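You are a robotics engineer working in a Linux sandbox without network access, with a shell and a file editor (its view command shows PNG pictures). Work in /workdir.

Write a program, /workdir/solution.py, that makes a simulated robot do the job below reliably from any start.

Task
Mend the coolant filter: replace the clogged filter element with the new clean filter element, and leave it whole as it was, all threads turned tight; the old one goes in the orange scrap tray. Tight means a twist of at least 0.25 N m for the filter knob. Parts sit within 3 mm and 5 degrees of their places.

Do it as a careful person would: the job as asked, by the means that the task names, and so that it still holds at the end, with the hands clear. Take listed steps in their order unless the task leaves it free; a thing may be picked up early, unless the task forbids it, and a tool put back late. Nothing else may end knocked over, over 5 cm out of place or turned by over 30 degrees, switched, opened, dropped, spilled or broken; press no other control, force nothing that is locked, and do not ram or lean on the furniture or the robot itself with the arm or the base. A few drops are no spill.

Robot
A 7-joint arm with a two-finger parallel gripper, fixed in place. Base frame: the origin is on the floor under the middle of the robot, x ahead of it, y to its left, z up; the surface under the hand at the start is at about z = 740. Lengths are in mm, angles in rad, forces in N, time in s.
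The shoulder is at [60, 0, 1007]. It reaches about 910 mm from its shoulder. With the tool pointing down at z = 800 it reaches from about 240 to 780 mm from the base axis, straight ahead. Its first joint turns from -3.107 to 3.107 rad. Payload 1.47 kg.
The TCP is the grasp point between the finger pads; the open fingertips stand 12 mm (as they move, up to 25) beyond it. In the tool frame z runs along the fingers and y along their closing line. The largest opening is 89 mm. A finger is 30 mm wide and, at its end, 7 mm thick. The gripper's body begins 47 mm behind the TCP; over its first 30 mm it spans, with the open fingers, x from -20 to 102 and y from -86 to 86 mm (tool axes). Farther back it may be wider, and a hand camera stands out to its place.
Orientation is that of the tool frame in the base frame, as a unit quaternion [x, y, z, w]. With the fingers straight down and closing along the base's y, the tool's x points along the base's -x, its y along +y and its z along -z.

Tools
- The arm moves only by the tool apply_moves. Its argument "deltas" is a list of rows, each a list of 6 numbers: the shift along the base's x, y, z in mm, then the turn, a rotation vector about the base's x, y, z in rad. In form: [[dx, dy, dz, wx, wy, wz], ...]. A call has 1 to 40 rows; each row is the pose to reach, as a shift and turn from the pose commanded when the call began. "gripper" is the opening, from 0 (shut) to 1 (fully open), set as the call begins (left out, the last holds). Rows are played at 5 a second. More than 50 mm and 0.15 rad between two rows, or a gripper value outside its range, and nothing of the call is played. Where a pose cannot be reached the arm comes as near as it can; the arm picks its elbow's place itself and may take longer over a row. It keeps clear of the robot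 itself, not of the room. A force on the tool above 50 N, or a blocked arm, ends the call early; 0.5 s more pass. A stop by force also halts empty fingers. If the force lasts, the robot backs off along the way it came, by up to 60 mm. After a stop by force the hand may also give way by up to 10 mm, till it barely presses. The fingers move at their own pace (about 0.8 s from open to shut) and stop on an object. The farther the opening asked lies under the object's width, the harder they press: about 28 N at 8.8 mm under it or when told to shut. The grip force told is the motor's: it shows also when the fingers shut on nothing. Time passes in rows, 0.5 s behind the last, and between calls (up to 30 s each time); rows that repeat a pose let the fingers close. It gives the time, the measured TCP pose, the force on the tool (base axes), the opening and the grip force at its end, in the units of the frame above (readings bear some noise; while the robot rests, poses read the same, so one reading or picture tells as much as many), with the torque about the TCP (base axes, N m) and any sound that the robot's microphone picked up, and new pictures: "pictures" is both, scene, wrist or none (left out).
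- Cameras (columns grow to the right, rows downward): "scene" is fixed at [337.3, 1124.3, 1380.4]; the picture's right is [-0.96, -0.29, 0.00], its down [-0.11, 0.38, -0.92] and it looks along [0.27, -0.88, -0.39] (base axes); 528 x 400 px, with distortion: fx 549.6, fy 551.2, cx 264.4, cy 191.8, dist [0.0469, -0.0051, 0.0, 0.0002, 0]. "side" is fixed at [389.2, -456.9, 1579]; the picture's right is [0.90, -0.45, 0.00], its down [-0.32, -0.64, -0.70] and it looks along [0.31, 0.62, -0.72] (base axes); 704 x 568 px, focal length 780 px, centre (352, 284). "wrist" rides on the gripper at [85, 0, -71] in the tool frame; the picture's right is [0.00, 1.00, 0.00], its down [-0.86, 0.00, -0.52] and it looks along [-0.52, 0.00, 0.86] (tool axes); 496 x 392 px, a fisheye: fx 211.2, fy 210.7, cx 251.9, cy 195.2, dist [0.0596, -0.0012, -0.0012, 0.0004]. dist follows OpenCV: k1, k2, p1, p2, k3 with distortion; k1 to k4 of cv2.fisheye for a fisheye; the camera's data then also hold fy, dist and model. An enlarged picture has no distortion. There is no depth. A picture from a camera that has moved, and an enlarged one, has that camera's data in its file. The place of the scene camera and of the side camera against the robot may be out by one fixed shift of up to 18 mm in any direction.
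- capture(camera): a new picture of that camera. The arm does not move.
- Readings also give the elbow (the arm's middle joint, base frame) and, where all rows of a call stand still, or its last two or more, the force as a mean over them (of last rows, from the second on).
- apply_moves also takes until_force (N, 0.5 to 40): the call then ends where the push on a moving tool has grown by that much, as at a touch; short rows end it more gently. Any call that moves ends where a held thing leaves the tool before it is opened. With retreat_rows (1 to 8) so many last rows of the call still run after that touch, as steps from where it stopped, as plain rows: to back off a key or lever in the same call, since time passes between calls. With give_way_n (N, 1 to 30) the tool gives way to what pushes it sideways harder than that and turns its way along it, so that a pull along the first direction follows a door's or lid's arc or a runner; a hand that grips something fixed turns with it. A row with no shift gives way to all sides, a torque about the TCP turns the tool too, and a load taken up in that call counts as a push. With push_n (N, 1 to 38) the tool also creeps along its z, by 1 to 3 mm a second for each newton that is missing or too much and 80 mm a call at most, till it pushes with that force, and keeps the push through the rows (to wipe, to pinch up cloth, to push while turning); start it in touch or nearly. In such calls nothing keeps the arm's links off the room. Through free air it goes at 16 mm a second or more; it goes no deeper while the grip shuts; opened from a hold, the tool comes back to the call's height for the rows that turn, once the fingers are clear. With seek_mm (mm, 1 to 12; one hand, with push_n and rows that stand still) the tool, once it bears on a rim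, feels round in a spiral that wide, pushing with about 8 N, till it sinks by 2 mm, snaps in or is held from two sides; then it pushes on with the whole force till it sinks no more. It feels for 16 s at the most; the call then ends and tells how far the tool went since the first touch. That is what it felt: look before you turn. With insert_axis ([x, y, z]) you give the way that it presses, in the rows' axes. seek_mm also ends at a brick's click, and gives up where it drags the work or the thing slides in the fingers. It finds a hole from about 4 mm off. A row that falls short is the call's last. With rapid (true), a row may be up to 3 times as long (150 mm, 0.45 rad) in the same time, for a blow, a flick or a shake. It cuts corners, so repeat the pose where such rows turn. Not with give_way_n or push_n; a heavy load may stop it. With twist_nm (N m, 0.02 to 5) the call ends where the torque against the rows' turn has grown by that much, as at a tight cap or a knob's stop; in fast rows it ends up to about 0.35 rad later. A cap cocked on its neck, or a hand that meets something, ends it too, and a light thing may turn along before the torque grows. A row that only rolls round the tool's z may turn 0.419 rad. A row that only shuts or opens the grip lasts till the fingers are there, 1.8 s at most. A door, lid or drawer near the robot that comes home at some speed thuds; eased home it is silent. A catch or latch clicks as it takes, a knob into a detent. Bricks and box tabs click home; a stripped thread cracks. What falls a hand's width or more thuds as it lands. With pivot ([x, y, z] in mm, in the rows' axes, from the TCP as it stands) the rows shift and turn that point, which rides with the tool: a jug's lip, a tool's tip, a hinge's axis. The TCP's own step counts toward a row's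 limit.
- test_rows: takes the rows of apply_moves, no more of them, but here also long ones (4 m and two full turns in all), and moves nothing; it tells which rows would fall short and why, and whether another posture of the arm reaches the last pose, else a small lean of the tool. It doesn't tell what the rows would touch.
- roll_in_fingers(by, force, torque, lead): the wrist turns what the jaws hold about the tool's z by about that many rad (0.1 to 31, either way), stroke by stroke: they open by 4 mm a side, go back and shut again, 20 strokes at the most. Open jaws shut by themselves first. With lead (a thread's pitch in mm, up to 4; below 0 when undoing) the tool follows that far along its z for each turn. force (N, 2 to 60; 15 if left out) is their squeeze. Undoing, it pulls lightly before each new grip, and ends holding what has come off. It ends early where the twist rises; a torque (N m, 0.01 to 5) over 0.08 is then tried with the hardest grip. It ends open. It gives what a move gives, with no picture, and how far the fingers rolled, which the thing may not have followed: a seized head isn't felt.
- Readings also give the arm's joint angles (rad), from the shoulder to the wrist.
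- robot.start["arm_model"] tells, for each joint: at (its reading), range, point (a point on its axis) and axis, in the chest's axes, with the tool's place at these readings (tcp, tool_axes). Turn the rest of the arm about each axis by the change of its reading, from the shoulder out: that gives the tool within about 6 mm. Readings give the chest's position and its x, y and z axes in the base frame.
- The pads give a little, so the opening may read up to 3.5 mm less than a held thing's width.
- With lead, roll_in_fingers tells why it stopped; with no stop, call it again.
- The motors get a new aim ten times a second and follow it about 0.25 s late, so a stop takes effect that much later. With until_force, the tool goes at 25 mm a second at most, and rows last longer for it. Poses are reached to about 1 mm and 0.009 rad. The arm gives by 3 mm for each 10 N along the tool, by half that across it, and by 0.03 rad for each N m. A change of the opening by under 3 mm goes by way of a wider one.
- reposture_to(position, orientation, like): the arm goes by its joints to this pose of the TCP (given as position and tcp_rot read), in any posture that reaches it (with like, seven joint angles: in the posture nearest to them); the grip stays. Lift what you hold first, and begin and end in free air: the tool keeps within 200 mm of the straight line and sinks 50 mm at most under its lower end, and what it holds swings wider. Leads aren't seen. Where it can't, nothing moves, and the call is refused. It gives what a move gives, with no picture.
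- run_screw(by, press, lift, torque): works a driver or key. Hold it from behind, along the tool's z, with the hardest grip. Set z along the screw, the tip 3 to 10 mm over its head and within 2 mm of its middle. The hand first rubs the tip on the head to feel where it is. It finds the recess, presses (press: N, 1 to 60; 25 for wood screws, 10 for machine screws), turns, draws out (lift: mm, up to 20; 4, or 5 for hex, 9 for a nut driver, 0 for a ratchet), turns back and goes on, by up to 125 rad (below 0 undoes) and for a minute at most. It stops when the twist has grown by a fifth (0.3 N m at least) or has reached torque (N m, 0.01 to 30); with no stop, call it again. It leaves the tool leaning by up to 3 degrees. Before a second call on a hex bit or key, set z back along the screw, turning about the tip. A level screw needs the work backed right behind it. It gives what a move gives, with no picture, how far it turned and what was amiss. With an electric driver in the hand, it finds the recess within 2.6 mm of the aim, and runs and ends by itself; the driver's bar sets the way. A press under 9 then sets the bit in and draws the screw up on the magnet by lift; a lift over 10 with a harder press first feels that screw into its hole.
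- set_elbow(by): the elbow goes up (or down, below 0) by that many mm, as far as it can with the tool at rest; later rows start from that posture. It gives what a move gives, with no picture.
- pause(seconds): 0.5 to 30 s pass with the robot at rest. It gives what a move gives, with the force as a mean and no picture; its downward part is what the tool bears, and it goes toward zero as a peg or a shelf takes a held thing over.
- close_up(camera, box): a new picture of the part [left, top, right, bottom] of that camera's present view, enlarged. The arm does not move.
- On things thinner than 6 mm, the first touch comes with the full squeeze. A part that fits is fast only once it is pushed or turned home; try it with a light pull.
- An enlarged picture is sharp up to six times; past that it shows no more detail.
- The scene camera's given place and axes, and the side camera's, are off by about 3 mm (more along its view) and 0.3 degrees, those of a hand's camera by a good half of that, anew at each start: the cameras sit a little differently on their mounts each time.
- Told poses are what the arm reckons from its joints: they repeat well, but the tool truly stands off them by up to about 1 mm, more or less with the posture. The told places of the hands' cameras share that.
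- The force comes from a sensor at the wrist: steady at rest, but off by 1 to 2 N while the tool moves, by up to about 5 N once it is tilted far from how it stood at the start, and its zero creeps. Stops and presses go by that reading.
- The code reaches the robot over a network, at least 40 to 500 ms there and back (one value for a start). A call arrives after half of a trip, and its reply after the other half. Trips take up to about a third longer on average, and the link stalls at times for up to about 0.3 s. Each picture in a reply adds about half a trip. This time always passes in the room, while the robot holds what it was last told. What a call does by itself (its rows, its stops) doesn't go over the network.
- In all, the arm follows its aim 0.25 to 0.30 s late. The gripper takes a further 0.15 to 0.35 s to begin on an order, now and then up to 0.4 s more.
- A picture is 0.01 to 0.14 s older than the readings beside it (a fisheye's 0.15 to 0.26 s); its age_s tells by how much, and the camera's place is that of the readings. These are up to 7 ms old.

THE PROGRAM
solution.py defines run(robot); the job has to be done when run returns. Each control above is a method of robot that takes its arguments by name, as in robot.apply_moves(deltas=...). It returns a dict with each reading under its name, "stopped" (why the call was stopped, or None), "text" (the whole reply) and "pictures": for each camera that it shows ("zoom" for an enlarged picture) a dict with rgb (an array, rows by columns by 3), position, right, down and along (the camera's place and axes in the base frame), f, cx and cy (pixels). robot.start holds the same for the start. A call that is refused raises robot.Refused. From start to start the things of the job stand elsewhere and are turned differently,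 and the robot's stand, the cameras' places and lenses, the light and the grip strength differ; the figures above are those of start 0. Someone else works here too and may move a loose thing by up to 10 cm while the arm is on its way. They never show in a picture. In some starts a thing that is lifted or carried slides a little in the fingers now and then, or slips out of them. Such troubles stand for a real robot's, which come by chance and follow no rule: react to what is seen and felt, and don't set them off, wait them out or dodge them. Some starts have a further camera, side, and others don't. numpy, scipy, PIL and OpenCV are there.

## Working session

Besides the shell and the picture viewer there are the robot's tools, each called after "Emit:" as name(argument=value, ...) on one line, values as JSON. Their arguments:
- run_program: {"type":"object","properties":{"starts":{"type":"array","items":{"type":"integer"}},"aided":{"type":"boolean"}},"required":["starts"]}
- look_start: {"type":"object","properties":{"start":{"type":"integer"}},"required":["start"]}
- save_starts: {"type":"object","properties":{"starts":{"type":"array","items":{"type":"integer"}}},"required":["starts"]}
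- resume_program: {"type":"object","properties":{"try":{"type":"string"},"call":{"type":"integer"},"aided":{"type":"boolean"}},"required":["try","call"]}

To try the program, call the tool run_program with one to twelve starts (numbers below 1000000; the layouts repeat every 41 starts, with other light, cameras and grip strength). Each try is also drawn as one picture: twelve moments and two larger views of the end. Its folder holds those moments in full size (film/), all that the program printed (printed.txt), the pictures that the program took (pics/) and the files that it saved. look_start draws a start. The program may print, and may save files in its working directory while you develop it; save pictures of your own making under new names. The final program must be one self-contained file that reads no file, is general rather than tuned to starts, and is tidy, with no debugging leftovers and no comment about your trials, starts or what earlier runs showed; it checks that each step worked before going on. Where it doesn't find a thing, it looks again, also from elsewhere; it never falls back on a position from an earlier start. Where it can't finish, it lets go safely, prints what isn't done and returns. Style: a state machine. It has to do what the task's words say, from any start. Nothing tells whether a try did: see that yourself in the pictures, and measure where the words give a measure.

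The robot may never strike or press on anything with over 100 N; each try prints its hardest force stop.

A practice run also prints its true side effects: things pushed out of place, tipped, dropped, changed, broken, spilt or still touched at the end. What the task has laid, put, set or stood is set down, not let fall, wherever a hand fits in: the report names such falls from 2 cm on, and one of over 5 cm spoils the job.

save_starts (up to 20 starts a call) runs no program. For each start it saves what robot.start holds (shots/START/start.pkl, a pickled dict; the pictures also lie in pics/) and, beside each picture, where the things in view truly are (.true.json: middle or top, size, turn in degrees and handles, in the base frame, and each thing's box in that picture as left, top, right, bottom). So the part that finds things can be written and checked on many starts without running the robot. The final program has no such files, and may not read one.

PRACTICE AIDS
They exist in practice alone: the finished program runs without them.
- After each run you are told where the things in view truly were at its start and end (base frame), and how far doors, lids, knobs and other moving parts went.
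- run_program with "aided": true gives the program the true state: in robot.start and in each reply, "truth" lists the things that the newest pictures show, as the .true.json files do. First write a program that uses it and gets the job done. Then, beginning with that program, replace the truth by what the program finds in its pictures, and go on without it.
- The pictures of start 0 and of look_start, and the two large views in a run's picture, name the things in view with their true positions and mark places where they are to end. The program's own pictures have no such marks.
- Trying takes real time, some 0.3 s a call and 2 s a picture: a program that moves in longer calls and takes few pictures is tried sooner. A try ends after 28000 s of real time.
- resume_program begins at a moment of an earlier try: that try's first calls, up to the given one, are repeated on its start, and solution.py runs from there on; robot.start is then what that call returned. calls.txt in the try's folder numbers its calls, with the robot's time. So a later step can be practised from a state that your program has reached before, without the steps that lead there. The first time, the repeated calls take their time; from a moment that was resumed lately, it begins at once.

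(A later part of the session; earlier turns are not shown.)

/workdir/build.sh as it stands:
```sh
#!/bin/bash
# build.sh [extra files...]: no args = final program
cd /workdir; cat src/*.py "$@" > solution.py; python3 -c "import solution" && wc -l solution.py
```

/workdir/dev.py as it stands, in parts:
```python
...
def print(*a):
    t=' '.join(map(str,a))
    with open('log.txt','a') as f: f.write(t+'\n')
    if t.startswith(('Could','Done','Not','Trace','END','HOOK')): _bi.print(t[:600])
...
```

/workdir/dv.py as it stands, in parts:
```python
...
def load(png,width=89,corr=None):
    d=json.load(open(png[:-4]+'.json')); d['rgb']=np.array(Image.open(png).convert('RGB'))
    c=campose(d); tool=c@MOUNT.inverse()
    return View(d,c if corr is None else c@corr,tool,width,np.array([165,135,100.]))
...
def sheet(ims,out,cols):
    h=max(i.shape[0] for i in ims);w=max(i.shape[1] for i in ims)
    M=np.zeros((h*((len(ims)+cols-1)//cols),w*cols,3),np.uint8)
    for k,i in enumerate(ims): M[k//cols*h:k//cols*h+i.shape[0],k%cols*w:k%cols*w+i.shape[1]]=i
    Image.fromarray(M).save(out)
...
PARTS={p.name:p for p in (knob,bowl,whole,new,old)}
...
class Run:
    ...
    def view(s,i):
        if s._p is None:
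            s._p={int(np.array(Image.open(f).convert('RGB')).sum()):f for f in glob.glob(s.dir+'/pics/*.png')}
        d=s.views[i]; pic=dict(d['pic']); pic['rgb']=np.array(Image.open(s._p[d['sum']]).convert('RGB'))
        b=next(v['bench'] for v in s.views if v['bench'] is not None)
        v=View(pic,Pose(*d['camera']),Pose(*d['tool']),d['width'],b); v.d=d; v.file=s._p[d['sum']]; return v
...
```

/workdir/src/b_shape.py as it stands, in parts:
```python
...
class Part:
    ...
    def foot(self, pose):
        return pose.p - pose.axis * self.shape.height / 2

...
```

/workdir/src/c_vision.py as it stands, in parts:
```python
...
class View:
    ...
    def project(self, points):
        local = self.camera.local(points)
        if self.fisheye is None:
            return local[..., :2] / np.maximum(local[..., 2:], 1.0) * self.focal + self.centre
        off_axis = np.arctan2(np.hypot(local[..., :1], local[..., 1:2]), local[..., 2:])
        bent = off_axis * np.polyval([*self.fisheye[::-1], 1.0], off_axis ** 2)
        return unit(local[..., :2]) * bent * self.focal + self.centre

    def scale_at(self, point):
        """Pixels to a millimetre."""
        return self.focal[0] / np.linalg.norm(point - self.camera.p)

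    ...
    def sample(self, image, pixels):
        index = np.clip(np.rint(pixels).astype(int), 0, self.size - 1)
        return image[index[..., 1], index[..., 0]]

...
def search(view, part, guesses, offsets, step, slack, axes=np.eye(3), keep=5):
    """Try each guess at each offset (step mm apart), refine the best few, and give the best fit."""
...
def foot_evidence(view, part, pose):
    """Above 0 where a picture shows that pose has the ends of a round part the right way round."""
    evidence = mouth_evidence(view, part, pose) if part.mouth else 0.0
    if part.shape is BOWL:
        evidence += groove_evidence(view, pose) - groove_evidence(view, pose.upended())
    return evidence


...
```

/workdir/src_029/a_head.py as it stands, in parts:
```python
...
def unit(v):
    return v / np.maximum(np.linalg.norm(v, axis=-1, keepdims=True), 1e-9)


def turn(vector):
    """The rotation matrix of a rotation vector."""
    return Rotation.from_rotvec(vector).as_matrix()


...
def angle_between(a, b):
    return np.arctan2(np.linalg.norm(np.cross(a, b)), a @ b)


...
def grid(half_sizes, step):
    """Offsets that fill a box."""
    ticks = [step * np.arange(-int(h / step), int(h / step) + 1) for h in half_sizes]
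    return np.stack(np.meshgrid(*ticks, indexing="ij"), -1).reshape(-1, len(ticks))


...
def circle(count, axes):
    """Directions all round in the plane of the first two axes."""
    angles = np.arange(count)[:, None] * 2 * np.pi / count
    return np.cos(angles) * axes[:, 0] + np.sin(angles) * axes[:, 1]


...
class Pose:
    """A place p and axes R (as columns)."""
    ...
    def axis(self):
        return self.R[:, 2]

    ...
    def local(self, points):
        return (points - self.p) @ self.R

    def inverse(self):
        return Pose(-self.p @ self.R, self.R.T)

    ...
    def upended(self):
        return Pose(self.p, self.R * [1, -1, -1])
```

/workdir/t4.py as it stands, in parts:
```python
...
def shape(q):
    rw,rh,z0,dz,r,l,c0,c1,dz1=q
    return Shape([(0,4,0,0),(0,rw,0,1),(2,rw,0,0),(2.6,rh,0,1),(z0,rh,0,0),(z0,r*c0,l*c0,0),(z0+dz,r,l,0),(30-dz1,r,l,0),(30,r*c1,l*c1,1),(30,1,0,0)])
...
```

Emit:
run_program(starts=[328,331,333,335,337,338,340,343,344,345,346,347], aided=true)

```text
start 328: the program ran to its end; ended at 340 s after 104 calls; force stops 0; side effects: none; picture: runs/030_start328/film.png
truly, at the start (base frame, mm): clean filter element middle [621.0, 6.0, 775.0], turned 100.0 degrees; filter bowl middle [730.0, 30.0, 817.0], turned -90.0 degrees; filter knob middle [729.0, 30.0, 873.0], turned -90.0 degrees; orange scrap tray top [648.0, 258.0, 744.0], turned -55.0 degrees
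truly, at the end (base frame, mm): clean filter element middle [621.0, 6.0, 775.0], turned 100.0 degrees; filter bowl middle [560.0, -79.0, 781.0], turned -103.0 degrees; filter knob middle [521.0, 40.0, 755.0], turned 78.0 degrees; clogged filter element middle [652.0, 260.0, 779.0], turned -67.0 degrees; orange scrap tray top [648.0, 258.0, 744.0], turned -55.0 degrees; scrap tray middle [648.0, 258.0, 757.0], turned -55.0 degrees; filter leaflet middle [1012.0, 45.0, 873.0], turned -94.0 degrees; seal carton middle [1040.0, 460.0, 780.0], turned -86.0 degrees
HOOK clear knob [520.  40. 760.] True
HOOK clear bowl [560. -80. 760.] True
HOOK entry [684.68 138.05 744.  ] 0.2s
HOOK clear clogged element [684.68 138.05 744.  ] True
END FIT_ELEMENT {}

start 331: the program ran to its end; ended at 377 s after 114 calls; force stops 0; side effects: none; picture: runs/030_start331/film.png
truly, at the start (base frame, mm): clean filter element middle [703.0, 88.0, 775.0], turned 47.0 degrees; filter bowl middle [630.0, 30.0, 817.0], turned -90.0 degrees; filter knob middle [629.0, 30.0, 873.0], turned -90.0 degrees; orange scrap tray top [511.0, 286.0, 744.0], turned -80.0 degrees; scrap tray middle [511.0, 286.0, 757.0], turned -80.0 degrees
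truly, at the end (base frame, mm): clean filter element middle [703.0, 88.0, 775.0], turned 47.0 degrees; filter bowl middle [502.0, 121.0, 781.0], turned -83.0 degrees; filter knob middle [482.0, 21.0, 755.0], turned 117.0 degrees; clogged filter element middle [513.0, 289.0, 779.0], turned -63.0 degrees; orange scrap tray top [511.0, 286.0, 744.0], turned -80.0 degrees; scrap tray middle [511.0, 286.0, 757.0], turned -80.0 degrees
HOOK clear knob [480.  20. 760.] True
HOOK clear bowl [500. 120. 760.] True
HOOK entry [575.12 178.67 744.  ] 0.3s
HOOK clear clogged element [575.12 178.67 744.  ] True
END FIT_ELEMENT {}

start 333: the program ran to its end; ended at 376 s after 113 calls; force stops 0; side effects: none; picture: runs/030_start333/film.png
truly, at the start (base frame, mm): clean filter element middle [489.0, 82.0, 775.0], turned -140.0 degrees; filter bowl middle [630.0, 80.0, 817.0], turned -90.0 degrees; filter knob middle [629.0, 80.0, 873.0], turned -90.0 degrees; orange scrap tray top [645.0, 328.0, 744.0], turned -103.0 degrees
truly, at the end (base frame, mm): clean filter element middle [489.0, 82.0, 775.0], turned -140.0 degrees; filter bowl middle [600.0, -79.0, 781.0], turned -108.0 degrees; filter knob middle [501.0, -39.0, 755.0], turned 84.0 degrees; clogged filter element middle [644.0, 329.0, 779.0], turned -68.0 degrees; orange scrap tray top [645.0, 328.0, 744.0], turned -103.0 degrees; scrap tray middle [645.0, 328.0, 757.0], turned -103.0 degrees; filter leaflet middle [889.0, 159.0, 873.0], turned -88.0 degrees; seal carton middle [940.0, 510.0, 780.0], turned -86.0 degrees
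HOOK clear knob [500. -40. 760.] True
HOOK clear bowl [600. -80. 760.] True
HOOK entry [644.   201.75 744.  ] 0.2s
HOOK clear clogged element [644.   201.75 744.  ] True
END FIT_ELEMENT {}

start 335: the program ran to its end; ended at 363 s after 112 calls; force stops 0; side effects: none; picture: runs/030_start335/film.png
truly, at the start (base frame, mm): clean filter element middle [460.0, 59.0, 775.0], turned -159.0 degrees; filter bowl middle [630.0, 130.0, 817.0], turned -90.0 degrees; filter knob middle [629.0, 130.0, 873.0], turned -90.0 degrees; orange scrap tray top [614.0, 378.0, 744.0], turned -80.0 degrees
truly, at the end (base frame, mm): clean filter element middle [460.0, 59.0, 775.0], turned -159.0 degrees; filter bowl middle [540.0, -20.0, 781.0], turned -115.0 degrees; filter knob middle [481.0, 180.0, 755.0], turned 118.0 degrees; clogged filter element middle [616.0, 377.0, 779.0], turned -75.0 degrees; orange scrap tray top [614.0, 378.0, 744.0], turned -80.0 degrees; scrap tray middle [614.0, 378.0, 757.0], turned -80.0 degrees; filter leaflet middle [866.0, 130.0, 873.0], turned -78.0 degrees; seal carton middle [940.0, 560.0, 780.0], turned -86.0 degrees
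HOOK clear knob [480. 180. 760.] True
HOOK clear bowl [540. -20. 760.] True
HOOK entry [616.   249.75 744.  ] 0.2s
HOOK clear clogged element [616.   249.75 744.  ] True
END FIT_ELEMENT {}

start 337: the program ran to its end; ended at 365 s after 122 calls; force stops 0; side effects: none; picture: runs/030_start337/film.png
truly, at the start (base frame, mm): clean filter element middle [704.0, -123.0, 775.0], turned -150.0 degrees; filter bowl middle [680.0, 130.0, 817.0], turned -90.0 degrees; filter knob middle [679.0, 130.0, 873.0], turned -90.0 degrees; orange scrap tray top [564.0, 311.0, 744.0], turned -118.0 degrees; scrap tray middle [564.0, 311.0, 757.0], turned -118.0 degrees
truly, at the end (base frame, mm): clean filter element middle [704.0, -123.0, 775.0], turned -150.0 degrees; filter bowl middle [545.0, 51.0, 781.0], turned -74.0 degrees; filter knob middle [541.0, 120.0, 755.0], turned 69.0 degrees; clogged filter element middle [565.0, 308.0, 779.0], turned -76.0 degrees; orange scrap tray top [564.0, 311.0, 744.0], turned -118.0 degrees; scrap tray middle [564.0, 311.0, 757.0], turned -118.0 degrees; filter leaflet middle [897.0, 144.0, 873.0], turned -100.0 degrees
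HOOK clear knob [540. 120. 760.] True
Could not lift off the bowl: the bowl slipped out of the fingers
Could not lift off the bowl: a move was stopped: stopped in row 6: the held thing left the tool; the commanded pose is now the measured one
HOOK entry [653.27 218.73 744.  ] 0.3s
HOOK clear clogged element [653.27 218.73 744.  ] True
END FIT_ELEMENT {'REMOVE_BOWL': 2}

start 338: the program ran to its end; ended at 395 s after 113 calls; force stops 0; side effects: none; picture: runs/030_start338/film.png
truly, at the start (base frame, mm): clean filter element middle [583.0, -34.0, 775.0], turned -152.0 degrees; filter bowl middle [630.0, 130.0, 817.0], turned -90.0 degrees; filter knob middle [629.0, 130.0, 873.0], turned -90.0 degrees; orange scrap tray top [487.0, 233.0, 744.0], turned -125.0 degrees
truly, at the end (base frame, mm): clean filter element middle [583.0, -34.0, 775.0], turned -152.0 degrees; filter bowl middle [699.0, -60.0, 781.0], turned -113.0 degrees; filter knob middle [501.0, 39.0, 755.0], turned 75.0 degrees; clogged filter element middle [488.0, 236.0, 779.0], turned -73.0 degrees; orange scrap tray top [487.0, 233.0, 744.0], turned -125.0 degrees; scrap tray middle [487.0, 233.0, 757.0], turned -125.0 degrees; filter leaflet middle [871.0, 185.0, 873.0], turned -106.0 degrees
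HOOK clear knob [500.  40. 760.] True
HOOK clear bowl [700. -60. 760.] True
HOOK entry [551.12 126.67 744.  ] 0.3s
HOOK clear clogged element [551.12 126.67 744.  ] True
END FIT_ELEMENT {}

start 340: the program ran to its end; ended at 334 s after 105 calls; force stops 0; side effects: none; picture: runs/030_start340/film.png
truly, at the start (base frame, mm): clean filter element middle [607.0, 30.0, 775.0], turned -4.0 degrees; filter bowl middle [730.0, 30.0, 817.0], turned -90.0 degrees; filter knob middle [729.0, 30.0, 873.0], turned -90.0 degrees; orange scrap tray top [626.0, 197.0, 744.0], turned -122.0 degrees
truly, at the end (base frame, mm): clean filter element middle [607.0, 30.0, 775.0], turned -4.0 degrees; filter bowl middle [601.0, -80.0, 781.0], turned -102.0 degrees; filter knob middle [501.0, 20.0, 755.0], turned 78.0 degrees; clogged filter element middle [632.0, 200.0, 779.0], turned -83.0 degrees; orange scrap tray top [626.0, 197.0, 744.0], turned -122.0 degrees; scrap tray middle [626.0, 197.0, 757.0], turned -122.0 degrees; filter leaflet middle [973.0, -75.0, 873.0], turned -79.0 degrees
HOOK clear knob [500.  20. 760.] True
HOOK clear bowl [600. -80. 760.] True
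HOOK entry [721.27 110.73 744.  ] 0.3s
HOOK clear clogged element [721.27 110.73 744.  ] True
END FIT_ELEMENT {}

start 343: the program ran to its end; ended at 398 s after 121 calls; force stops 0; side effects: none; picture: runs/030_start343/film.png
truly, at the start (base frame, mm): clean filter element middle [566.0, -49.0, 775.0], turned 84.0 degrees; filter bowl middle [630.0, 130.0, 817.0], turned -90.0 degrees; filter knob middle [629.0, 130.0, 873.0], turned -90.0 degrees; orange scrap tray top [456.0, 244.0, 744.0], turned -102.0 degrees; scrap tray middle [456.0, 244.0, 757.0], turned -102.0 degrees
truly, at the end (base frame, mm): clean filter element middle [566.0, -49.0, 775.0], turned 84.0 degrees; filter bowl middle [620.0, 300.0, 781.0], turned -73.0 degrees; filter knob middle [481.0, 59.0, 755.0], turned 77.0 degrees; clogged filter element middle [456.0, 245.0, 779.0], turned -74.0 degrees; orange scrap tray top [456.0, 244.0, 744.0], turned -102.0 degrees; scrap tray middle [456.0, 244.0, 757.0], turned -102.0 degrees
HOOK clear knob [480.  60. 760.] True
HOOK clear bowl [620. 300. 760.] True
HOOK entry [545.27 154.73 744.  ] 0.2s
HOOK clear clogged element [545.27 154.73 744.  ] True
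END FIT_ELEMENT {}

start 344: the program ran to its end; ended at 344 s after 108 calls; force stops 0; side effects: none; picture: runs/030_start344/film.png
truly, at the start (base frame, mm): clean filter element middle [814.0, -49.0, 775.0], turned -139.0 degrees; filter bowl middle [680.0, -20.0, 817.0], turned -90.0 degrees; filter knob middle [679.0, -20.0, 873.0], turned -90.0 degrees; orange scrap tray top [556.0, 201.0, 744.0], turned -128.0 degrees; scrap tray middle [556.0, 201.0, 757.0], turned -128.0 degrees
truly, at the end (base frame, mm): clean filter element middle [814.0, -49.0, 775.0], turned -139.0 degrees; filter bowl middle [540.0, -140.0, 781.0], turned -98.0 degrees; filter knob middle [541.0, -20.0, 755.0], turned 79.0 degrees; clogged filter element middle [555.0, 201.0, 779.0], turned -53.0 degrees; orange scrap tray top [556.0, 201.0, 744.0], turned -128.0 degrees; scrap tray middle [556.0, 201.0, 757.0], turned -128.0 degrees; filter leaflet middle [976.0, 68.0, 873.0], turned -87.0 degrees
HOOK clear knob [540. -20. 760.] True
HOOK clear bowl [ 540. -140.  760.] True
HOOK entry [619.12  90.67 744.  ] 0.3s
HOOK clear clogged element [619.12  90.67 744.  ] True
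END FIT_ELEMENT {}

start 345: the program ran to its end; ended at 335 s after 104 calls; force stops 0; side effects: none; picture: runs/030_start345/film.png
truly, at the start (base frame, mm): clean filter element middle [557.0, 164.0, 775.0], turned 71.0 degrees; filter bowl middle [680.0, 80.0, 817.0], turned -90.0 degrees; filter knob middle [679.0, 80.0, 873.0], turned -90.0 degrees; orange scrap tray top [666.0, 289.0, 744.0], turned -91.0 degrees
truly, at the end (base frame, mm): clean filter element middle [557.0, 164.0, 775.0], turned 71.0 degrees; filter bowl middle [560.0, -60.0, 781.0], turned -107.0 degrees; filter knob middle [542.0, 59.0, 755.0], turned 83.0 degrees; clogged filter element middle [668.0, 292.0, 779.0], turned -68.0 degrees; orange scrap tray top [666.0, 289.0, 744.0], turned -91.0 degrees; scrap tray middle [666.0, 289.0, 757.0], turned -91.0 degrees; filter leaflet middle [845.0, 102.0, 873.0], turned -90.0 degrees; seal carton middle [990.0, 510.0, 780.0], turned -86.0 degrees
HOOK clear knob [540.  60. 760.] True
HOOK clear bowl [560. -60. 760.] True
HOOK entry [668.   165.75 744.  ] 0.2s
HOOK clear clogged element [668.   165.75 744.  ] True
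END FIT_ELEMENT {}

start 346: the program ran to its end; ended at 375 s after 116 calls; force stops 0; side effects: none; picture: runs/030_start346/film.png
truly, at the start (base frame, mm): clean filter element middle [485.0, -239.0, 775.0], turned 54.0 degrees; filter bowl middle [630.0, -20.0, 817.0], turned -90.0 degrees; filter knob middle [629.0, -20.0, 873.0], turned -90.0 degrees; orange scrap tray top [498.0, 225.0, 744.0], turned -107.0 degrees
truly, at the end (base frame, mm): clean filter element middle [485.0, -239.0, 775.0], turned 54.0 degrees; filter bowl middle [500.0, -120.0, 781.0], turned -98.0 degrees; filter knob middle [481.0, -20.0, 755.0], turned 105.0 degrees; clogged filter element middle [500.0, 224.0, 779.0], turned -57.0 degrees; orange scrap tray top [498.0, 225.0, 744.0], turned -107.0 degrees; scrap tray middle [498.0, 225.0, 757.0], turned -107.0 degrees
HOOK clear knob [480. -20. 760.] True
HOOK clear bowl [ 500. -120.  760.] True
HOOK entry [563.12 114.67 744.  ] 0.2s
HOOK clear clogged element [563.12 114.67 744.  ] True
END FIT_ELEMENT {}

start 347: the program ran to its end; ended at 363 s after 121 calls; force stops 0; side effects: none; picture: runs/030_start347/film.png
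truly, at the start (base frame, mm): clean filter element middle [680.0, -100.0, 775.0], turned 162.0 degrees; filter bowl middle [730.0, 80.0, 817.0], turned -90.0 degrees; filter knob middle [729.0, 80.0, 873.0], turned -90.0 degrees; orange scrap tray top [612.0, 258.0, 744.0], turned -69.0 degrees
truly, at the end (base frame, mm): clean filter element middle [680.0, -100.0, 775.0], turned 162.0 degrees; filter bowl middle [540.0, -40.0, 781.0], turned -111.0 degrees; filter knob middle [581.0, 59.0, 755.0], turned 73.0 degrees; clogged filter element middle [612.0, 260.0, 779.0], turned -70.0 degrees; orange scrap tray top [612.0, 258.0, 744.0], turned -69.0 degrees; scrap tray middle [612.0, 258.0, 757.0], turned -69.0 degrees; filter leaflet middle [958.0, 94.0, 873.0], turned -98.0 degrees
HOOK clear knob [580.  60. 760.] True
Could not lift off the bowl: the bowl slipped out of the fingers
HOOK clear bowl [540. -40. 760.] True
HOOK entry [701.27 170.73 744.  ] 0.2s
HOOK clear clogged element [701.27 170.73 744.  ] True
END FIT_ELEMENT {'REMOVE_BOWL': 1}
```

```bash
cd /workdir && cat h_drop.py; ./build.sh dev.py h_drop.py
```

```text
def _hook(job,spy):
    rng=np.random.default_rng(int(abs(np.asarray(spy.start['pictures']['wrist']['rgb']).sum())))
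    hand,arm=job.hand,job.arm; m0=hand.move
    todo={(State.REMOVE_KNOB,State.START_KNOB)[rng.integers(2)],(State.REMOVE_BOWL,State.FIT_BOWL)[rng.integers(2)],State.SCRAP_ELEMENT,State.FIT_ELEMENT}
    todo=set(rng.choice(sorted(todo,key=lambda s:s.name),2,replace=False))
    def move(target,width=None):
        if hand.held is not None and job.step in todo and level_distance(target.p,arm.pose.p)>60:
            todo.discard(job.step); P=arm.path(target,130.0); k=rng.integers(1,len(P)); w=arm.width
            arm.play(P[:k]); p=arm.pose.p; arm.play(P[k:],gripper=(w+6)/89); arm.grip(w-14); spy.pause(seconds=2)
            print('HOOK dropped',hand.held.name,'at',p)
            hand.check_load()
        m0(target,width)
    hand.move=move
1844 solution.py
```

Emit:
run_program(starts=[370,371,373,375,377,380,382,383,378,379,381,386], aided=true)

```text
start 370: the program ran to its end; ended at 1351 s after 499 calls; force stops 0; side effects: cf worn was dropped, not set down; picture: runs/031_start370/film.png
truly, at the start (base frame, mm): clean filter element middle [591.0, 26.0, 775.0], turned 129.0 degrees; filter bowl middle [730.0, 130.0, 817.0], turned -90.0 degrees; filter knob middle [729.0, 130.0, 873.0], turned -90.0 degrees; orange scrap tray top [629.0, 367.0, 744.0], turned -58.0 degrees
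truly, at the end (base frame, mm): clean filter element middle [591.0, 26.0, 775.0], turned 129.0 degrees; filter bowl middle [481.0, 99.0, 781.0], turned -92.0 degrees; filter knob middle [582.0, 139.0, 755.0], turned 72.0 degrees; clogged filter element middle [859.0, 425.0, 762.0], turned -132.0 degrees; orange scrap tray top [629.0, 367.0, 744.0], turned -58.0 degrees
HOOK dropped clogged element at [727.13 138.98 940.49]
Could not put the clogged element in the scrap tray: the clogged element slipped out of the fingers
Could not put the clogged element in the scrap tray: the clogged element is out of reach
Could not put the clogged element in the scrap tray: the clogged element is out of reach
Could not put the clogged element in the scrap tray: the clogged element is out of reach
Could not put the clogged element in the scrap tray: the clogged element is out of reach
Could not put the clogged element in the scrap tray: the clogged element is out of reach
Could not put the clogged element in the scrap tray: the clogged element is nowhere to be seen
Could not put the clogged element in the scrap tray: the clogged element is nowhere to be seen
Could not put the clogged element in the scrap tray: the clogged element is nowhere to be seen
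Not done: put the clogged element in the scrap tray; fit the clean element; put the bowl back; start the knob on its thread; screw the knob down; make sure that the knob is tight; look the work over
END SCRAP_ELEMENT {'SCRAP_ELEMENT': 9}

start 371: the program ran to its end; ended at 773 s after 287 calls; force stops 0; side effects: none; picture: runs/031_start371/film.png
truly, at the start (base frame, mm): clean filter element middle [444.0, -83.0, 775.0], turned -170.0 degrees; filter bowl middle [680.0, -20.0, 817.0], turned -90.0 degrees; filter knob middle [679.0, -20.0, 873.0], turned -90.0 degrees; orange scrap tray top [565.0, 181.0, 744.0], turned -99.0 degrees
truly, at the end (base frame, mm): clean filter element middle [680.0, -20.0, 811.0], turned -160.0 degrees; filter bowl middle [680.0, -19.0, 817.0], turned -74.0 degrees; filter knob middle [680.0, -19.0, 873.0], turned -179.0 degrees; clogged filter element middle [576.0, 199.0, 766.0], turned 30.0 degrees; orange scrap tray top [562.0, 190.0, 744.0], turned -97.0 degrees; scrap tray middle [562.0, 190.0, 757.0], turned -97.0 degrees
HOOK dropped knob at [658.57 -19.4  920.6 ]
Could not unscrew the knob and set it aside: the knob slipped out of the fingers
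Could not lift off the bowl: the bowl slipped out of the fingers
HOOK dropped clogged element at [629.99  69.29 940.21]
Could not put the clogged element in the scrap tray: the clogged element slipped out of the fingers
Done: the element is changed, the old one is in the tray, the knob bears 0.48 N m.
END INSPECT {'REMOVE_KNOB': 1, 'REMOVE_BOWL': 1, 'SCRAP_ELEMENT': 1}

start 373: the program ran to its end; ended at 1046 s after 431 calls; force stops 0; side effects: none; picture: runs/031_start373/film.png
truly, at the start (base frame, mm): clean filter element middle [750.0, -208.0, 775.0], turned 173.0 degrees; filter bowl middle [730.0, 30.0, 817.0], turned -90.0 degrees; filter knob middle [729.0, 30.0, 873.0], turned -90.0 degrees; orange scrap tray top [595.0, 271.0, 744.0], turned -126.0 degrees
truly, at the end (base frame, mm): clean filter element middle [730.0, 30.0, 811.0], turned -73.0 degrees; filter bowl middle [730.0, 30.0, 817.0], turned 20.0 degrees; filter knob middle [731.0, 30.0, 873.0], turned 76.0 degrees; clogged filter element middle [599.0, 273.0, 779.0], turned -62.0 degrees; orange scrap tray top [595.0, 271.0, 744.0], turned -126.0 degrees
HOOK dropped bowl at [645.79 -19.64 952.05]
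Could not lift off the bowl: the bowl slipped out of the fingers
HOOK dropped clean element at [733.38 -16.25 940.26]
Could not fit the clean element: the clean element slipped out of the fingers
Done: the element is changed, the old one is in the tray, the knob bears 0.49 N m.
END INSPECT {'REMOVE_BOWL': 1, 'FIT_ELEMENT': 1}

start 375: the program ran to its end; ended at 1056 s after 432 calls; force stops 0; side effects: none; picture: runs/031_start375/film.png
truly, at the start (base frame, mm): clean filter element middle [692.0, -54.0, 775.0], turned 111.0 degrees; filter bowl middle [630.0, 130.0, 817.0], turned -90.0 degrees; filter knob middle [629.0, 130.0, 873.0], turned -90.0 degrees; orange scrap tray top [586.0, 370.0, 744.0], turned -116.0 degrees; scrap tray middle [586.0, 370.0, 757.0], turned -116.0 degrees
truly, at the end (base frame, mm): clean filter element middle [630.0, 130.0, 811.0], turned -135.0 degrees; filter bowl middle [630.0, 131.0, 817.0], turned -98.0 degrees; filter knob middle [629.0, 131.0, 873.0], turned -129.0 degrees; clogged filter element middle [588.0, 364.0, 779.0], turned -74.0 degrees; orange scrap tray top [586.0, 370.0, 744.0], turned -116.0 degrees
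HOOK dropped clean element at [660.84  38.11 940.15]
Could not fit the clean element: the clean element slipped out of the fingers
HOOK dropped knob at [562.81 125.93 920.62]
Could not start the knob on its thread: the knob slipped out of the fingers
Done: the element is changed, the old one is in the tray, the knob bears 0.53 N m.
END INSPECT {'FIT_ELEMENT': 1, 'START_KNOB': 1}

start 377: the program ran to its end; ended at 955 s after 315 calls; force stops 0; side effects: none; picture: runs/031_start377/film.png
truly, at the start (base frame, mm): clean filter element middle [644.0, -111.0, 775.0], turned 95.0 degrees; filter bowl middle [730.0, -20.0, 817.0], turned -90.0 degrees; filter knob middle [729.0, -20.0, 873.0], turned -90.0 degrees; orange scrap tray top [607.0, 224.0, 744.0], turned -85.0 degrees
truly, at the end (base frame, mm): clean filter element middle [730.0, -20.0, 811.0], turned 38.0 degrees; filter bowl middle [730.0, -20.0, 817.0], turned -92.0 degrees; filter knob middle [729.0, -20.0, 873.0], turned -76.0 degrees; clogged filter element middle [605.0, 225.0, 779.0], turned -58.0 degrees; orange scrap tray top [607.0, 225.0, 744.0], turned -85.0 degrees
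HOOK dropped knob at [624.8   -5.82 920.78]
Could not unscrew the knob and set it aside: the knob slipped out of the fingers
HOOK dropped clean element at [660.69 -93.02 940.62]
Could not fit the clean element: the clean element slipped out of the fingers
Done: the element is changed, the old one is in the tray, the knob bears 0.47 N m.
END INSPECT {'REMOVE_KNOB': 1, 'FIT_ELEMENT': 1}

start 380: the program ran to its end; ended at 748 s after 257 calls; force stops 0; side effects: none; picture: runs/031_start380/film.png
truly, at the start (base frame, mm): clean filter element middle [644.0, -45.0, 775.0], turned -89.0 degrees; filter bowl middle [630.0, 130.0, 817.0], turned -90.0 degrees; filter knob middle [629.0, 130.0, 873.0], turned -90.0 degrees; orange scrap tray top [515.0, 335.0, 744.0], turned -115.0 degrees
truly, at the end (base frame, mm): clean filter element middle [630.0, 130.0, 811.0], turned -76.0 degrees; filter bowl middle [630.0, 130.0, 817.0], turned -7.0 degrees; filter knob middle [630.0, 129.0, 873.0], turned -14.0 degrees; clogged filter element middle [516.0, 337.0, 779.0], turned -73.0 degrees; orange scrap tray top [515.0, 335.0, 744.0], turned -115.0 degrees
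HOOK dropped bowl at [548.91  49.22 952.11]
Could not lift off the bowl: the bowl slipped out of the fingers
HOOK dropped clean element at [630.98 122.06 940.83]
Could not fit the clean element: the clean element slipped out of the fingers
Done: the element is changed, the old one is in the tray, the knob bears 0.43 N m.
END INSPECT {'REMOVE_BOWL': 1, 'FIT_ELEMENT': 1}

start 382: the program ran to its end; ended at 943 s after 321 calls; force stops 0; side effects: none; picture: runs/031_start382/film.png
truly, at the start (base frame, mm): clean filter element middle [439.0, -93.0, 775.0], turned 28.0 degrees; filter bowl middle [630.0, 80.0, 817.0], turned -90.0 degrees; filter knob middle [629.0, 80.0, 873.0], turned -90.0 degrees; orange scrap tray top [562.0, 290.0, 744.0], turned -55.0 degrees
truly, at the end (base frame, mm): clean filter element middle [630.0, 80.0, 811.0], turned 49.0 degrees; filter bowl middle [631.0, 80.0, 817.0], turned -93.0 degrees; filter knob middle [630.0, 79.0, 873.0], turned 17.0 degrees; clogged filter element middle [565.0, 292.0, 765.0], turned 150.0 degrees; orange scrap tray top [562.0, 290.0, 744.0], turned -56.0 degrees
Could not lift off the bowl: the bowl slipped out of the fingers
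HOOK dropped clogged element at [622.1  101.18 940.58]
Could not put the clogged element in the scrap tray: the clogged element slipped out of the fingers
HOOK dropped clean element at [496.19 -41.33 940.43]
Could not fit the clean element: the clean element slipped out of the fingers
Done: the element is changed, the old one is in the tray, the knob bears 0.42 N m.
END INSPECT {'REMOVE_BOWL': 1, 'SCRAP_ELEMENT': 1, 'FIT_ELEMENT': 1}

start 383: the program ran to its end; ended at 808 s after 277 calls; force stops 0; side effects: none; picture: runs/031_start383/film.png
truly, at the start (base frame, mm): clean filter element middle [646.0, -67.0, 775.0], turned -127.0 degrees; filter bowl middle [680.0, 80.0, 817.0], turned -90.0 degrees; filter knob middle [679.0, 80.0, 873.0], turned -90.0 degrees; orange scrap tray top [621.0, 339.0, 744.0], turned -95.0 degrees
truly, at the end (base frame, mm): clean filter element middle [680.0, 81.0, 811.0], turned -114.0 degrees; filter bowl middle [681.0, 80.0, 817.0], turned -86.0 degrees; filter knob middle [680.0, 79.0, 873.0], turned 11.0 degrees; clogged filter element middle [621.0, 352.0, 765.0], turned -90.0 degrees; orange scrap tray top [619.0, 351.0, 744.0], turned -96.0 degrees
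HOOK dropped knob at [654.52  76.23 920.82]
Could not unscrew the knob and set it aside: the knob slipped out of the fingers
HOOK dropped clogged element at [678.75  87.89 940.36]
Could not put the clogged element in the scrap tray: the clogged element slipped out of the fingers
Done: the element is changed, the old one is in the tray, the knob bears 0.42 N m.
END INSPECT {'REMOVE_KNOB': 1, 'SCRAP_ELEMENT': 1}

start 378: the program ran to its end; ended at 772 s after 283 calls; force stops 0; side effects: none; picture: runs/031_start378/film.png
truly, at the start (base frame, mm): clean filter element middle [704.0, -123.0, 775.0], turned -150.0 degrees; filter bowl middle [680.0, 130.0, 817.0], turned -90.0 degrees; filter knob middle [679.0, 130.0, 873.0], turned -90.0 degrees; orange scrap tray top [564.0, 311.0, 744.0], turned -118.0 degrees
truly, at the end (base frame, mm): clean filter element middle [680.0, 131.0, 811.0], turned -119.0 degrees; filter bowl middle [680.0, 131.0, 817.0], turned -90.0 degrees; filter knob middle [680.0, 129.0, 873.0], turned -23.0 degrees; clogged filter element middle [563.0, 312.0, 766.0], turned 30.0 degrees; orange scrap tray top [564.0, 311.0, 744.0], turned -118.0 degrees
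HOOK dropped clogged element at [673.38 152.37 940.45]
Could not put the clogged element in the scrap tray: the clogged element slipped out of the fingers
HOOK dropped bowl at [673.93 124.1  952.27]
Could not put the bowl back: the bowl slipped out of the fingers
Done: the element is changed, the old one is in the tray, the knob bears 0.44 N m.
END INSPECT {'SCRAP_ELEMENT': 1, 'FIT_BOWL': 1}

start 379: the program ran to its end; ended at 984 s after 418 calls; force stops 0; side effects: none; picture: runs/031_start379/film.png
truly, at the start (base frame, mm): clean filter element middle [583.0, -34.0, 775.0], turned -152.0 degrees; filter bowl middle [630.0, 130.0, 817.0], turned -90.0 degrees; filter knob middle [629.0, 130.0, 873.0], turned -90.0 degrees; orange scrap tray top [487.0, 233.0, 744.0], turned -125.0 degrees
truly, at the end (base frame, mm): clean filter element middle [630.0, 131.0, 811.0], turned 64.0 degrees; filter bowl middle [631.0, 131.0, 817.0], turned 29.0 degrees; filter knob middle [630.0, 129.0, 873.0], turned -17.0 degrees; clogged filter element middle [488.0, 232.0, 779.0], turned -73.0 degrees; orange scrap tray top [487.0, 233.0, 744.0], turned -125.0 degrees; scrap tray middle [487.0, 233.0, 757.0], turned -125.0 degrees
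Could not lift off the bowl: the bowl slipped out of the fingers
HOOK dropped clean element at [596.58  13.42 940.83]
Could not fit the clean element: the clean element slipped out of the fingers
Could not fit the clean element: the clean element slipped out of the fingers
HOOK dropped bowl at [656.66  60.14 951.88]
Could not put the bowl back: the bowl slipped out of the fingers
Done: the element is changed, the old one is in the tray, the knob bears 0.46 N m.
END INSPECT {'REMOVE_BOWL': 1, 'FIT_ELEMENT': 2, 'FIT_BOWL': 1}

start 381: the program ran to its end; ended at 1000 s after 415 calls; force stops 0; side effects: none; picture: runs/031_start381/film.png
truly, at the start (base frame, mm): clean filter element middle [607.0, 30.0, 775.0], turned -4.0 degrees; filter bowl middle [730.0, 30.0, 817.0], turned -90.0 degrees; filter knob middle [729.0, 30.0, 873.0], turned -90.0 degrees; orange scrap tray top [626.0, 197.0, 744.0], turned -122.0 degrees; scrap tray middle [626.0, 197.0, 757.0], turned -122.0 degrees
truly, at the end (base frame, mm): clean filter element middle [731.0, 31.0, 811.0], turned -100.0 degrees; filter bowl middle [730.0, 30.0, 817.0], turned -89.0 degrees; filter knob middle [730.0, 29.0, 873.0], turned 3.0 degrees; clogged filter element middle [628.0, 198.0, 779.0], turned -83.0 degrees; orange scrap tray top [626.0, 197.0, 744.0], turned -122.0 degrees
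HOOK dropped knob at [604.39  23.57 920.8 ]
Could not unscrew the knob and set it aside: the knob slipped out of the fingers
HOOK dropped clean element at [681.04  28.82 941.06]
Could not fit the clean element: the clean element slipped out of the fingers
Done: the element is changed, the old one is in the tray, the knob bears 0.52 N m.
END INSPECT {'REMOVE_KNOB': 1, 'FIT_ELEMENT': 1}

start 386: the program ran to its end; ended at 718 s after 246 calls; force stops 0; side effects: cf bowl on the floor; picture: runs/031_start386/film.png
truly, at the start (base frame, mm): clean filter element middle [557.0, 164.0, 775.0], turned 71.0 degrees; filter bowl middle [680.0, 80.0, 817.0], turned -90.0 degrees; filter knob middle [679.0, 80.0, 873.0], turned -90.0 degrees; orange scrap tray top [666.0, 289.0, 744.0], turned -91.0 degrees; scrap tray middle [666.0, 289.0, 757.0], turned -91.0 degrees
truly, at the end (base frame, mm): clean filter element middle [557.0, 164.0, 775.0], turned 71.0 degrees; filter bowl middle [311.0, -373.0, 28.0], turned -87.0 degrees; filter knob middle [541.0, 59.0, 755.0], turned 82.0 degrees; clogged filter element middle [680.0, 80.0, 811.0], turned -90.0 degrees; orange scrap tray top [666.0, 289.0, 744.0], turned -91.0 degrees
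HOOK dropped bowl at [649.77  45.5  952.2 ]
Could not lift off the bowl: the bowl slipped out of the fingers
Could not lift off the bowl: the bowl is nowhere to be seen
Could not lift off the bowl: the bowl is nowhere to be seen
Could not lift off the bowl: the bowl is nowhere to be seen
Not done: lift off the bowl; put the clogged element in the scrap tray; fit the clean element; put the bowl back; start the knob on its thread; screw the knob down; make sure that the knob is tight; look the work over
END REMOVE_BOWL {'REMOVE_BOWL': 4}
```

```bash
cd /workdir; cat > t35.py <<'E'
from dv import *
import sys
for d in sorted(glob.glob('runs/031*')):
    r=Run(d[5:]); out=[]; was=False
    fs={f['view']:f for f in r.fits if f['sup']>0.6 and f['truth']}
    prev=None
    for f in fs.values():
        x=r.views[f['view']]; part=PARTS[f['part']]; g=Pose(*x['tool']).inverse()@Pose(f['p'],f['R'])
        held=abs(x['width']-part.shape.girth+2)<3.5 and np.linalg.norm(g.p)<60
        T=lambda f:f"{np.degrees(angle_between(f['R'][:,2],Z)):.0f}/{f['truth']['tilt']}"
        if f['part'] in('bowl','clean element'):
            if held and not was and prev: out.append(f"| {f['part'][:5]} {T(prev)}>")
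            if was and not held: out.append(T(f))
        was=held; prev=f
    print(d[5:],*out)
E
python3 t35.py
```

```text
031_start370 | bowl 180/0> 180/0
031_start371 | bowl 1/0> 0/0 | clean 179/0> 180/0 | bowl 180/0> 0/0
031_start373 | bowl 1/0> 87/90 | clean 179/0> 90/90 | clean 90/90> 90/90 | clean 91/90> 180/180 | clean 178/180> 90/90 | clean 91/90> 180/0 | clean 180/0> 180/0 | bowl 91/90> 89/90 | bowl 90/90> 180/0 | bowl 180/0> 180/0
031_start375 | bowl 180/0> 180/0 | clean 179/0> 89/90 | clean 90/90> 90/90 | clean 90/90> 180/179 | clean 179/179> 90/90 | clean 90/90> 180/0 | clean 179/0> 180/0 | bowl 180/0> 180/0
031_start377 | bowl 180/0> 0/0 | clean 180/0> 90/90 | clean 91/90> 179/0 | clean 180/0> 179/0 | bowl 180/0> 180/0
031_start378 | bowl 180/0> 180/0 | clean 179/0> 180/0 | bowl 180/0> 6/6 | bowl 173/6> 180/0
031_start379 | bowl 177/4> 0/0 | clean 179/0> 91/90 | clean 90/90> 91/90 | clean 90/90> 180/180 | clean 90/90> 180/0 | clean 179/0> 180/0 | bowl 180/0> 90/90 | bowl 90/90> 180/0 | bowl 180/0> 180/0
031_start380 | bowl 180/0> 90/90 | clean 180/0> 179/0 | bowl 90/90> 1/0 | bowl 179/0> 180/0
031_start381 | bowl 180/0> 180/0 | clean 179/0> 90/90 | clean 89/90> 89/90 | clean 91/90> 180/179 | clean 179/179> 180/180 | clean 178/180> 89/90 | clean 91/90> 180/0 | clean 179/0> 180/0 | bowl 180/0> 180/0
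031_start382 | clean 180/0> 180/0 | clean 180/0> 179/0 | bowl 179/0> 180/0
031_start383 | bowl 180/0> 180/0 | clean 180/0> 179/0 | bowl 0/0> 180/0
031_start386 | bowl 180/0> 92/90
```

```bash
cd /workdir && python3 - <<'E'
from dv import *
L=np.array([(490, 40, 1250), (620, -170, 1160), (620, 260, 1160), (380, -200, 1200), (380, 300, 1200)], float)
rng=np.random.default_rng(0); f=[]
for _ in range(3000):
    p=np.array([rng.uniform(400,820),rng.uniform(-320,400),762]); a=turn(rng.uniform(0,7)*Z)@X
    f.append(np.abs(unit(L-p)@a).max())
print(np.percentile(f,[0,5,10,25,50,75]))
for n in (373,375,377,379,381):
    r=Run(f'031_start{n}'); out=[]
    for f in {f['view']:f for f in r.fits if f['sup']>0.6 and f['truth'] and f['part']=='clean element'}.values():
        v=r.view(f['view']); P=Pose(f['p'],f['R'])
        if 45<f['truth']['tilt']: out.append(f"[{f['call']}] t{f['truth']['tilt']} d{np.linalg.norm(P.p-v.camera.p):.0f} f{unit(P.p-v.camera.p)@P.axis:.2f} e{foot_evidence(v,new,P):.2f};")
    print(n,*out[:16])
E
```

```text
[0.25 0.39 0.43 0.52 0.62 0.7 ]
373 [133] t90 d573 f0.39 e-0.02; [136] t90 d181 f0.20 e-0.00; [138] t90 d180 f0.20 e-0.00; [141] t90 d131 f0.03 e-0.00; [145] t90 d132 f0.02 e-0.00; [153] t90 d132 f0.03 e-0.00; [159] t90 d181 f0.19 e-0.00; [163] t90 d172 f0.44 e0.00; [166] t90 d121 f0.25 e-0.00; [170] t90 d123 f0.22 e-0.00; [175] t178 d123 f0.24 e-0.00; [181] t180 d174 f0.44 e0.00; [185] t180 d180 f0.89 e0.50; [189] t180 d175 f0.93 e0.50; [192] t180 d128 f0.99 e0.50; [196] t180 d129 f0.99 e0.50;
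375 [132] t90 d551 f0.41 e-0.05; [138] t90 d172 f0.20 e-0.00; [140] t90 d177 f0.20 e-0.00; [143] t90 d127 f0.03 e-0.00; [147] t90 d128 f0.03 e-0.00; [155] t90 d128 f0.03 e-0.00; [161] t90 d177 f0.20 e-0.00; [165] t90 d172 f0.44 e0.00; [168] t90 d123 f0.23 e-0.00; [172] t90 d124 f0.21 e-0.00; [177] t179 d124 f0.21 e-0.00; [183] t179 d175 f0.42 e0.00; [187] t179 d180 f0.88 e0.50; [191] t179 d176 f0.94 e0.50; [194] t179 d129 f0.99 e0.50; [198] t180 d130 f0.99 e0.50;
377 [140] t90 d490 f0.07 e-0.00; [143] t90 d172 f0.95 e0.50; [148] t90 d170 f0.88 e-0.48; [150] t90 d170 f0.88 e-0.49; [153] t90 d124 f0.98 e-0.50; [157] t90 d124 f-0.98 e0.50;
379 [153] t90 d490 f0.06 e-0.00; [156] t90 d174 f0.16 e-0.00; [158] t90 d174 f0.17 e-0.00; [161] t90 d125 f0.38 e-0.00; [166] t90 d125 f0.36 e-0.00; [172] t90 d125 f0.36 e-0.00; [178] t90 d173 f0.16 e-0.00; [182] t90 d170 f0.44 e0.00; [185] t90 d120 f0.23 e-0.00; [189] t90 d121 f0.22 e-0.00; [194] t180 d121 f0.23 e-0.00; [200] t180 d171 f0.44 e0.00; [204] t180 d177 f0.88 e0.43; [208] t180 d173 f0.93 e0.50; [211] t180 d126 f0.99 e0.46; [221] t90 d531 f0.28 e-0.00;
381 [131] t90 d510 f0.28 e-0.00; [134] t90 d164 f0.65 e-0.33; [136] t90 d166 f0.66 e-0.32; [139] t90 d119 f0.84 e-0.36; [143] t90 d119 f0.83 e0.41; [148] t90 d119 f0.84 e-0.23; [154] t90 d166 f0.66 e-0.00; [159] t90 d169 f0.45 e-0.00; [162] t90 d119 f0.24 e-0.00; [166] t90 d119 f0.25 e-0.00; [171] t179 d120 f0.25 e-0.00; [177] t179 d170 f0.46 e0.00; [181] t179 d176 f0.88 e0.50; [184] t179 d128 f0.74 e0.44; [188] t180 d129 f0.74 e0.45; [193] t180 d129 f0.74 e0.18;
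```

```bash
cd /workdir && cat > t36.py <<'E'
from dv import *
ims=[]
for n,calls in ((381,(134,139,143,148,181,193)),(373,(133,)),(375,(132,)),(377,(148,153))):
    r=Run(f'031_start{n}')
    for f in {f['view']:f for f in r.fits if f['sup']>0.6 and f['truth'] and f['part']=='clean element'}.values():
        if f['call'] not in calls: continue
        v=r.view(f['view']); P=Pose(f['p'],f['R'])
        if P.local(v.camera.p)[2]>0: P=P.upended()
        c=v.project(new.foot(P)); h=int(30*v.scale_at(new.foot(P)))
        im=cv2.resize(cv2.getRectSubPix(v.rgb.astype(np.uint8),(2*h,2*h),tuple(c)),(380,380),interpolation=cv2.INTER_CUBIC)
        for rad,col in zip(new.mouth,((255,0,0),(0,255,0))):
            for u in v.project(new.foot(P)+rad*circle(24,P.R)): cv2.circle(im,tuple(np.int32((u-c+h)*190/h)),1,col,-1)
        cv2.putText(im,f"{n} {f['call']} {foot_evidence(v,new,P):.2f}",(5,20),0,0.6,(0,255,0),2); ims.append(im)
sheet(ims,'v/o.png',5)
E
python3 t36.py
```

```text
(no output)
```

View /workdir/v/o.png

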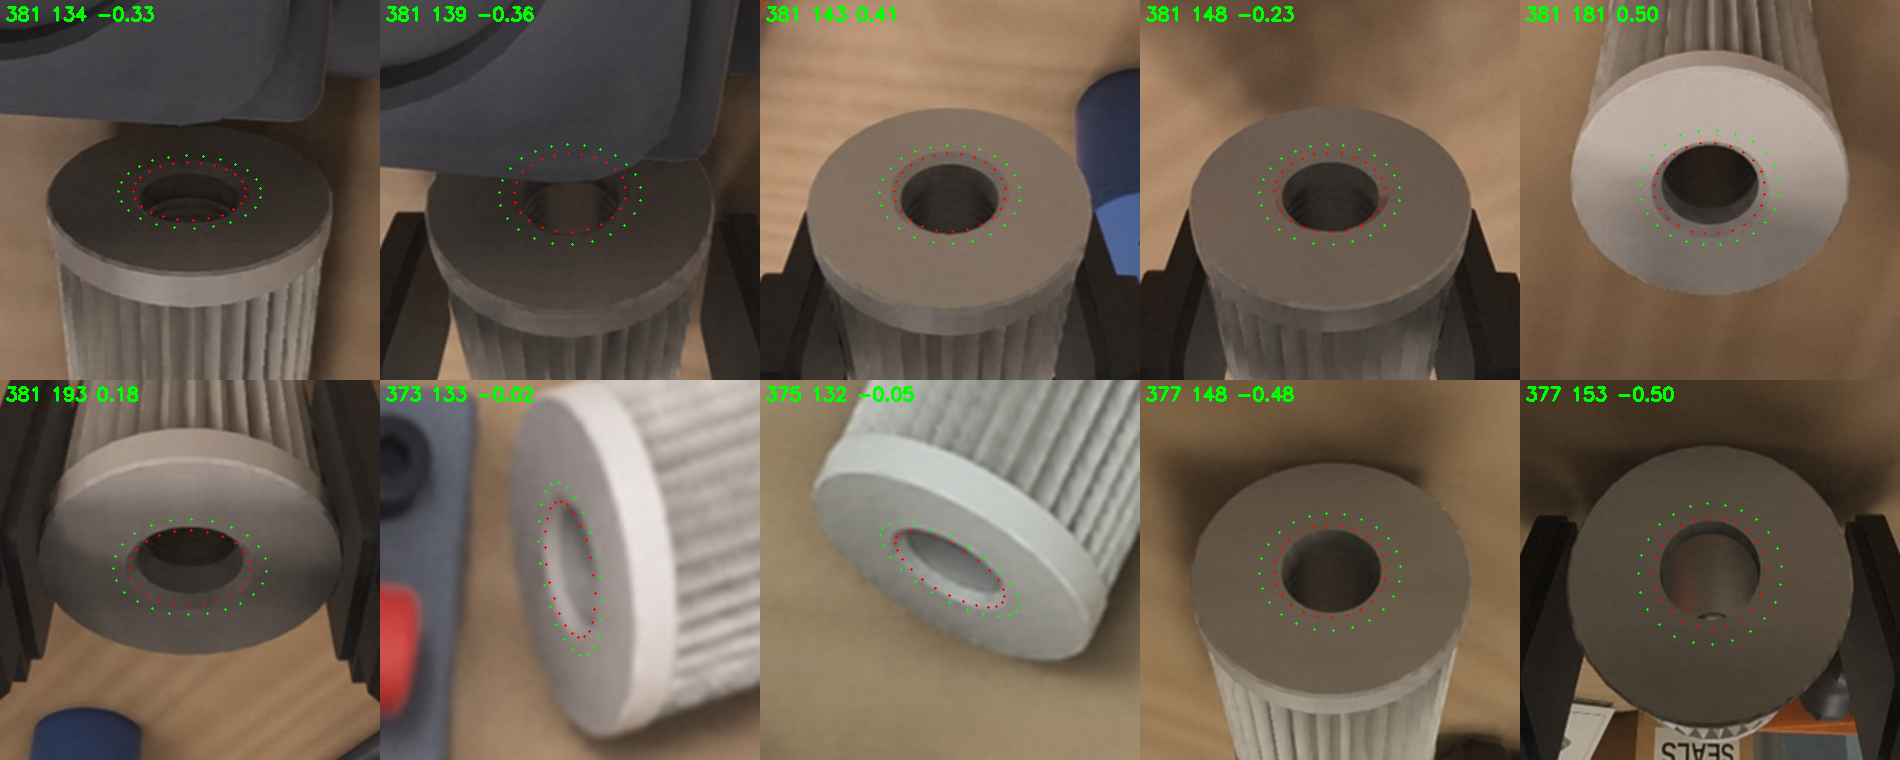

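```bash
cd /workdir && python3 t30.py 022 023 024 025 026 027 028 031 && cat > t37.py <<'E'
from dv import *
from multiprocessing import Pool
o=[x for x in pickle.load(open('v/lying.pkl','rb')) if x['part']=='clean element']
def rings(v,P):
    "P is the true pose; gives foot-facing flag, facing, ring tones"
    foot=P.local(v.camera.p)[2]<0
    if not foot: P=P.upended()
    facing=unit(new.foot(P)-v.camera.p)@P.axis
    Q=search(v,new,[P],grid([2,2,4],2)@P.R.T,2,[3,3,3,.03,.03,.1],keep=2).pose
    return foot,facing,np.linalg.norm(P.p-v.camera.p),np.array([[v.sample(v.tones,v.project(new.foot(G)+r*circle(48,G.R))).mean(1) for r in (8.7,11)] for G in (P,Q)])
def one(d):
    try: r=Run(d[5:])
    except Exception: return []
    out=[('lying',d,x['call'])+rings(r.view(x['view']),Pose(x['p'],x['R'])) for x in o if x['run']==d[5:]]
    if d[5:8]>='026':
      for f in {f['view']:f for f in r.fits if f['sup']>0.6 and f['truth'] and f['part']=='clean element'}.values():
        t=f['truth']; P=Pose(f['p'],f['R'])
        if abs(t['tilt']-90)<70 or np.linalg.norm(f['p']-t['centre'])>12 or abs(P.axis[2])<.9: continue
        if P.axis[2]*(90-t['tilt'])<0: P=P.upended()
        out.append(('standing',d,f['call'])+rings(r.view(f['view']),P))
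    return out
pickle.dump(sum(Pool(2).map(one,sorted(glob.glob('runs/02[2-8]*')+glob.glob('runs/031*')),1),[]),open('v/rings.pkl','wb'))
E
time python3 t37.py; cat > t38.py <<'E'
from dv import *
np.set_printoptions(precision=3)
o=[x for x in pickle.load(open('v/rings.pkl','rb')) if x[4]>0.33]
for name,m in (('signed',lambda d:np.median(d,1).mean()),('abs',lambda d:np.median(abs(d),1).mean())):
  for kind in('lying','standing'):
    for far in (False,True):
      for foot in (False,True):
        e=np.array(sorted(m(x[6][:,1]-x[6][:,0]) for x in o if x[0]==kind and x[3]==foot and (x[5]>260)==far))
        if len(e): print(name,kind,'far' if far else 'near','foot' if foot else 'top',len(e),e if len(e)<12 else np.percentile(e,[0,5,25,50,75,95,99,100]))
E
python3 t38.py
```

```text
bowl far 46 wrong 1 none 2 right 43
bowl near 120 wrong 1 none 3 right 116
clean element far 16 wrong 0 none 14 right 2
clean element near 78 wrong 2 none 59 right 17
signed lying near top 13 [-0.007 -0.006 -0.002  0.001  0.004  0.123  0.143  0.148]
signed lying near foot 7 [0.05  0.06  0.09  0.09  0.093 0.1   0.103]
signed lying far top 1 [0.024]
signed lying far foot 1 [0.104]
signed standing near top 288 [-0.025 -0.01  -0.002  0.006  0.013  0.025  0.048  0.062]
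signed standing near foot 23 [0.071 0.093 0.111 0.119 0.127 0.135 0.14  0.141]
signed standing far top 64 [-0.005 -0.004 -0.003 -0.001  0.003  0.019  0.023  0.025]
abs lying near top 13 [0.006 0.006 0.007 0.009 0.012 0.167 0.168 0.168]
abs lying near foot 7 [0.096 0.116 0.129 0.148 0.165 0.167 0.197]
abs lying far top 1 [0.024]
abs lying far foot 1 [0.158]
abs standing near top 288 [0.002 0.008 0.012 0.016 0.021 0.034 0.052 0.063]
abs standing near foot 23 [0.087 0.093 0.111 0.119 0.127 0.135 0.14  0.141]
abs standing far top 64 [0.002 0.003 0.004 0.005 0.007 0.02  0.023 0.025]
real	2m2.798s
user	3m27.222s
sys	0m10.078s
```

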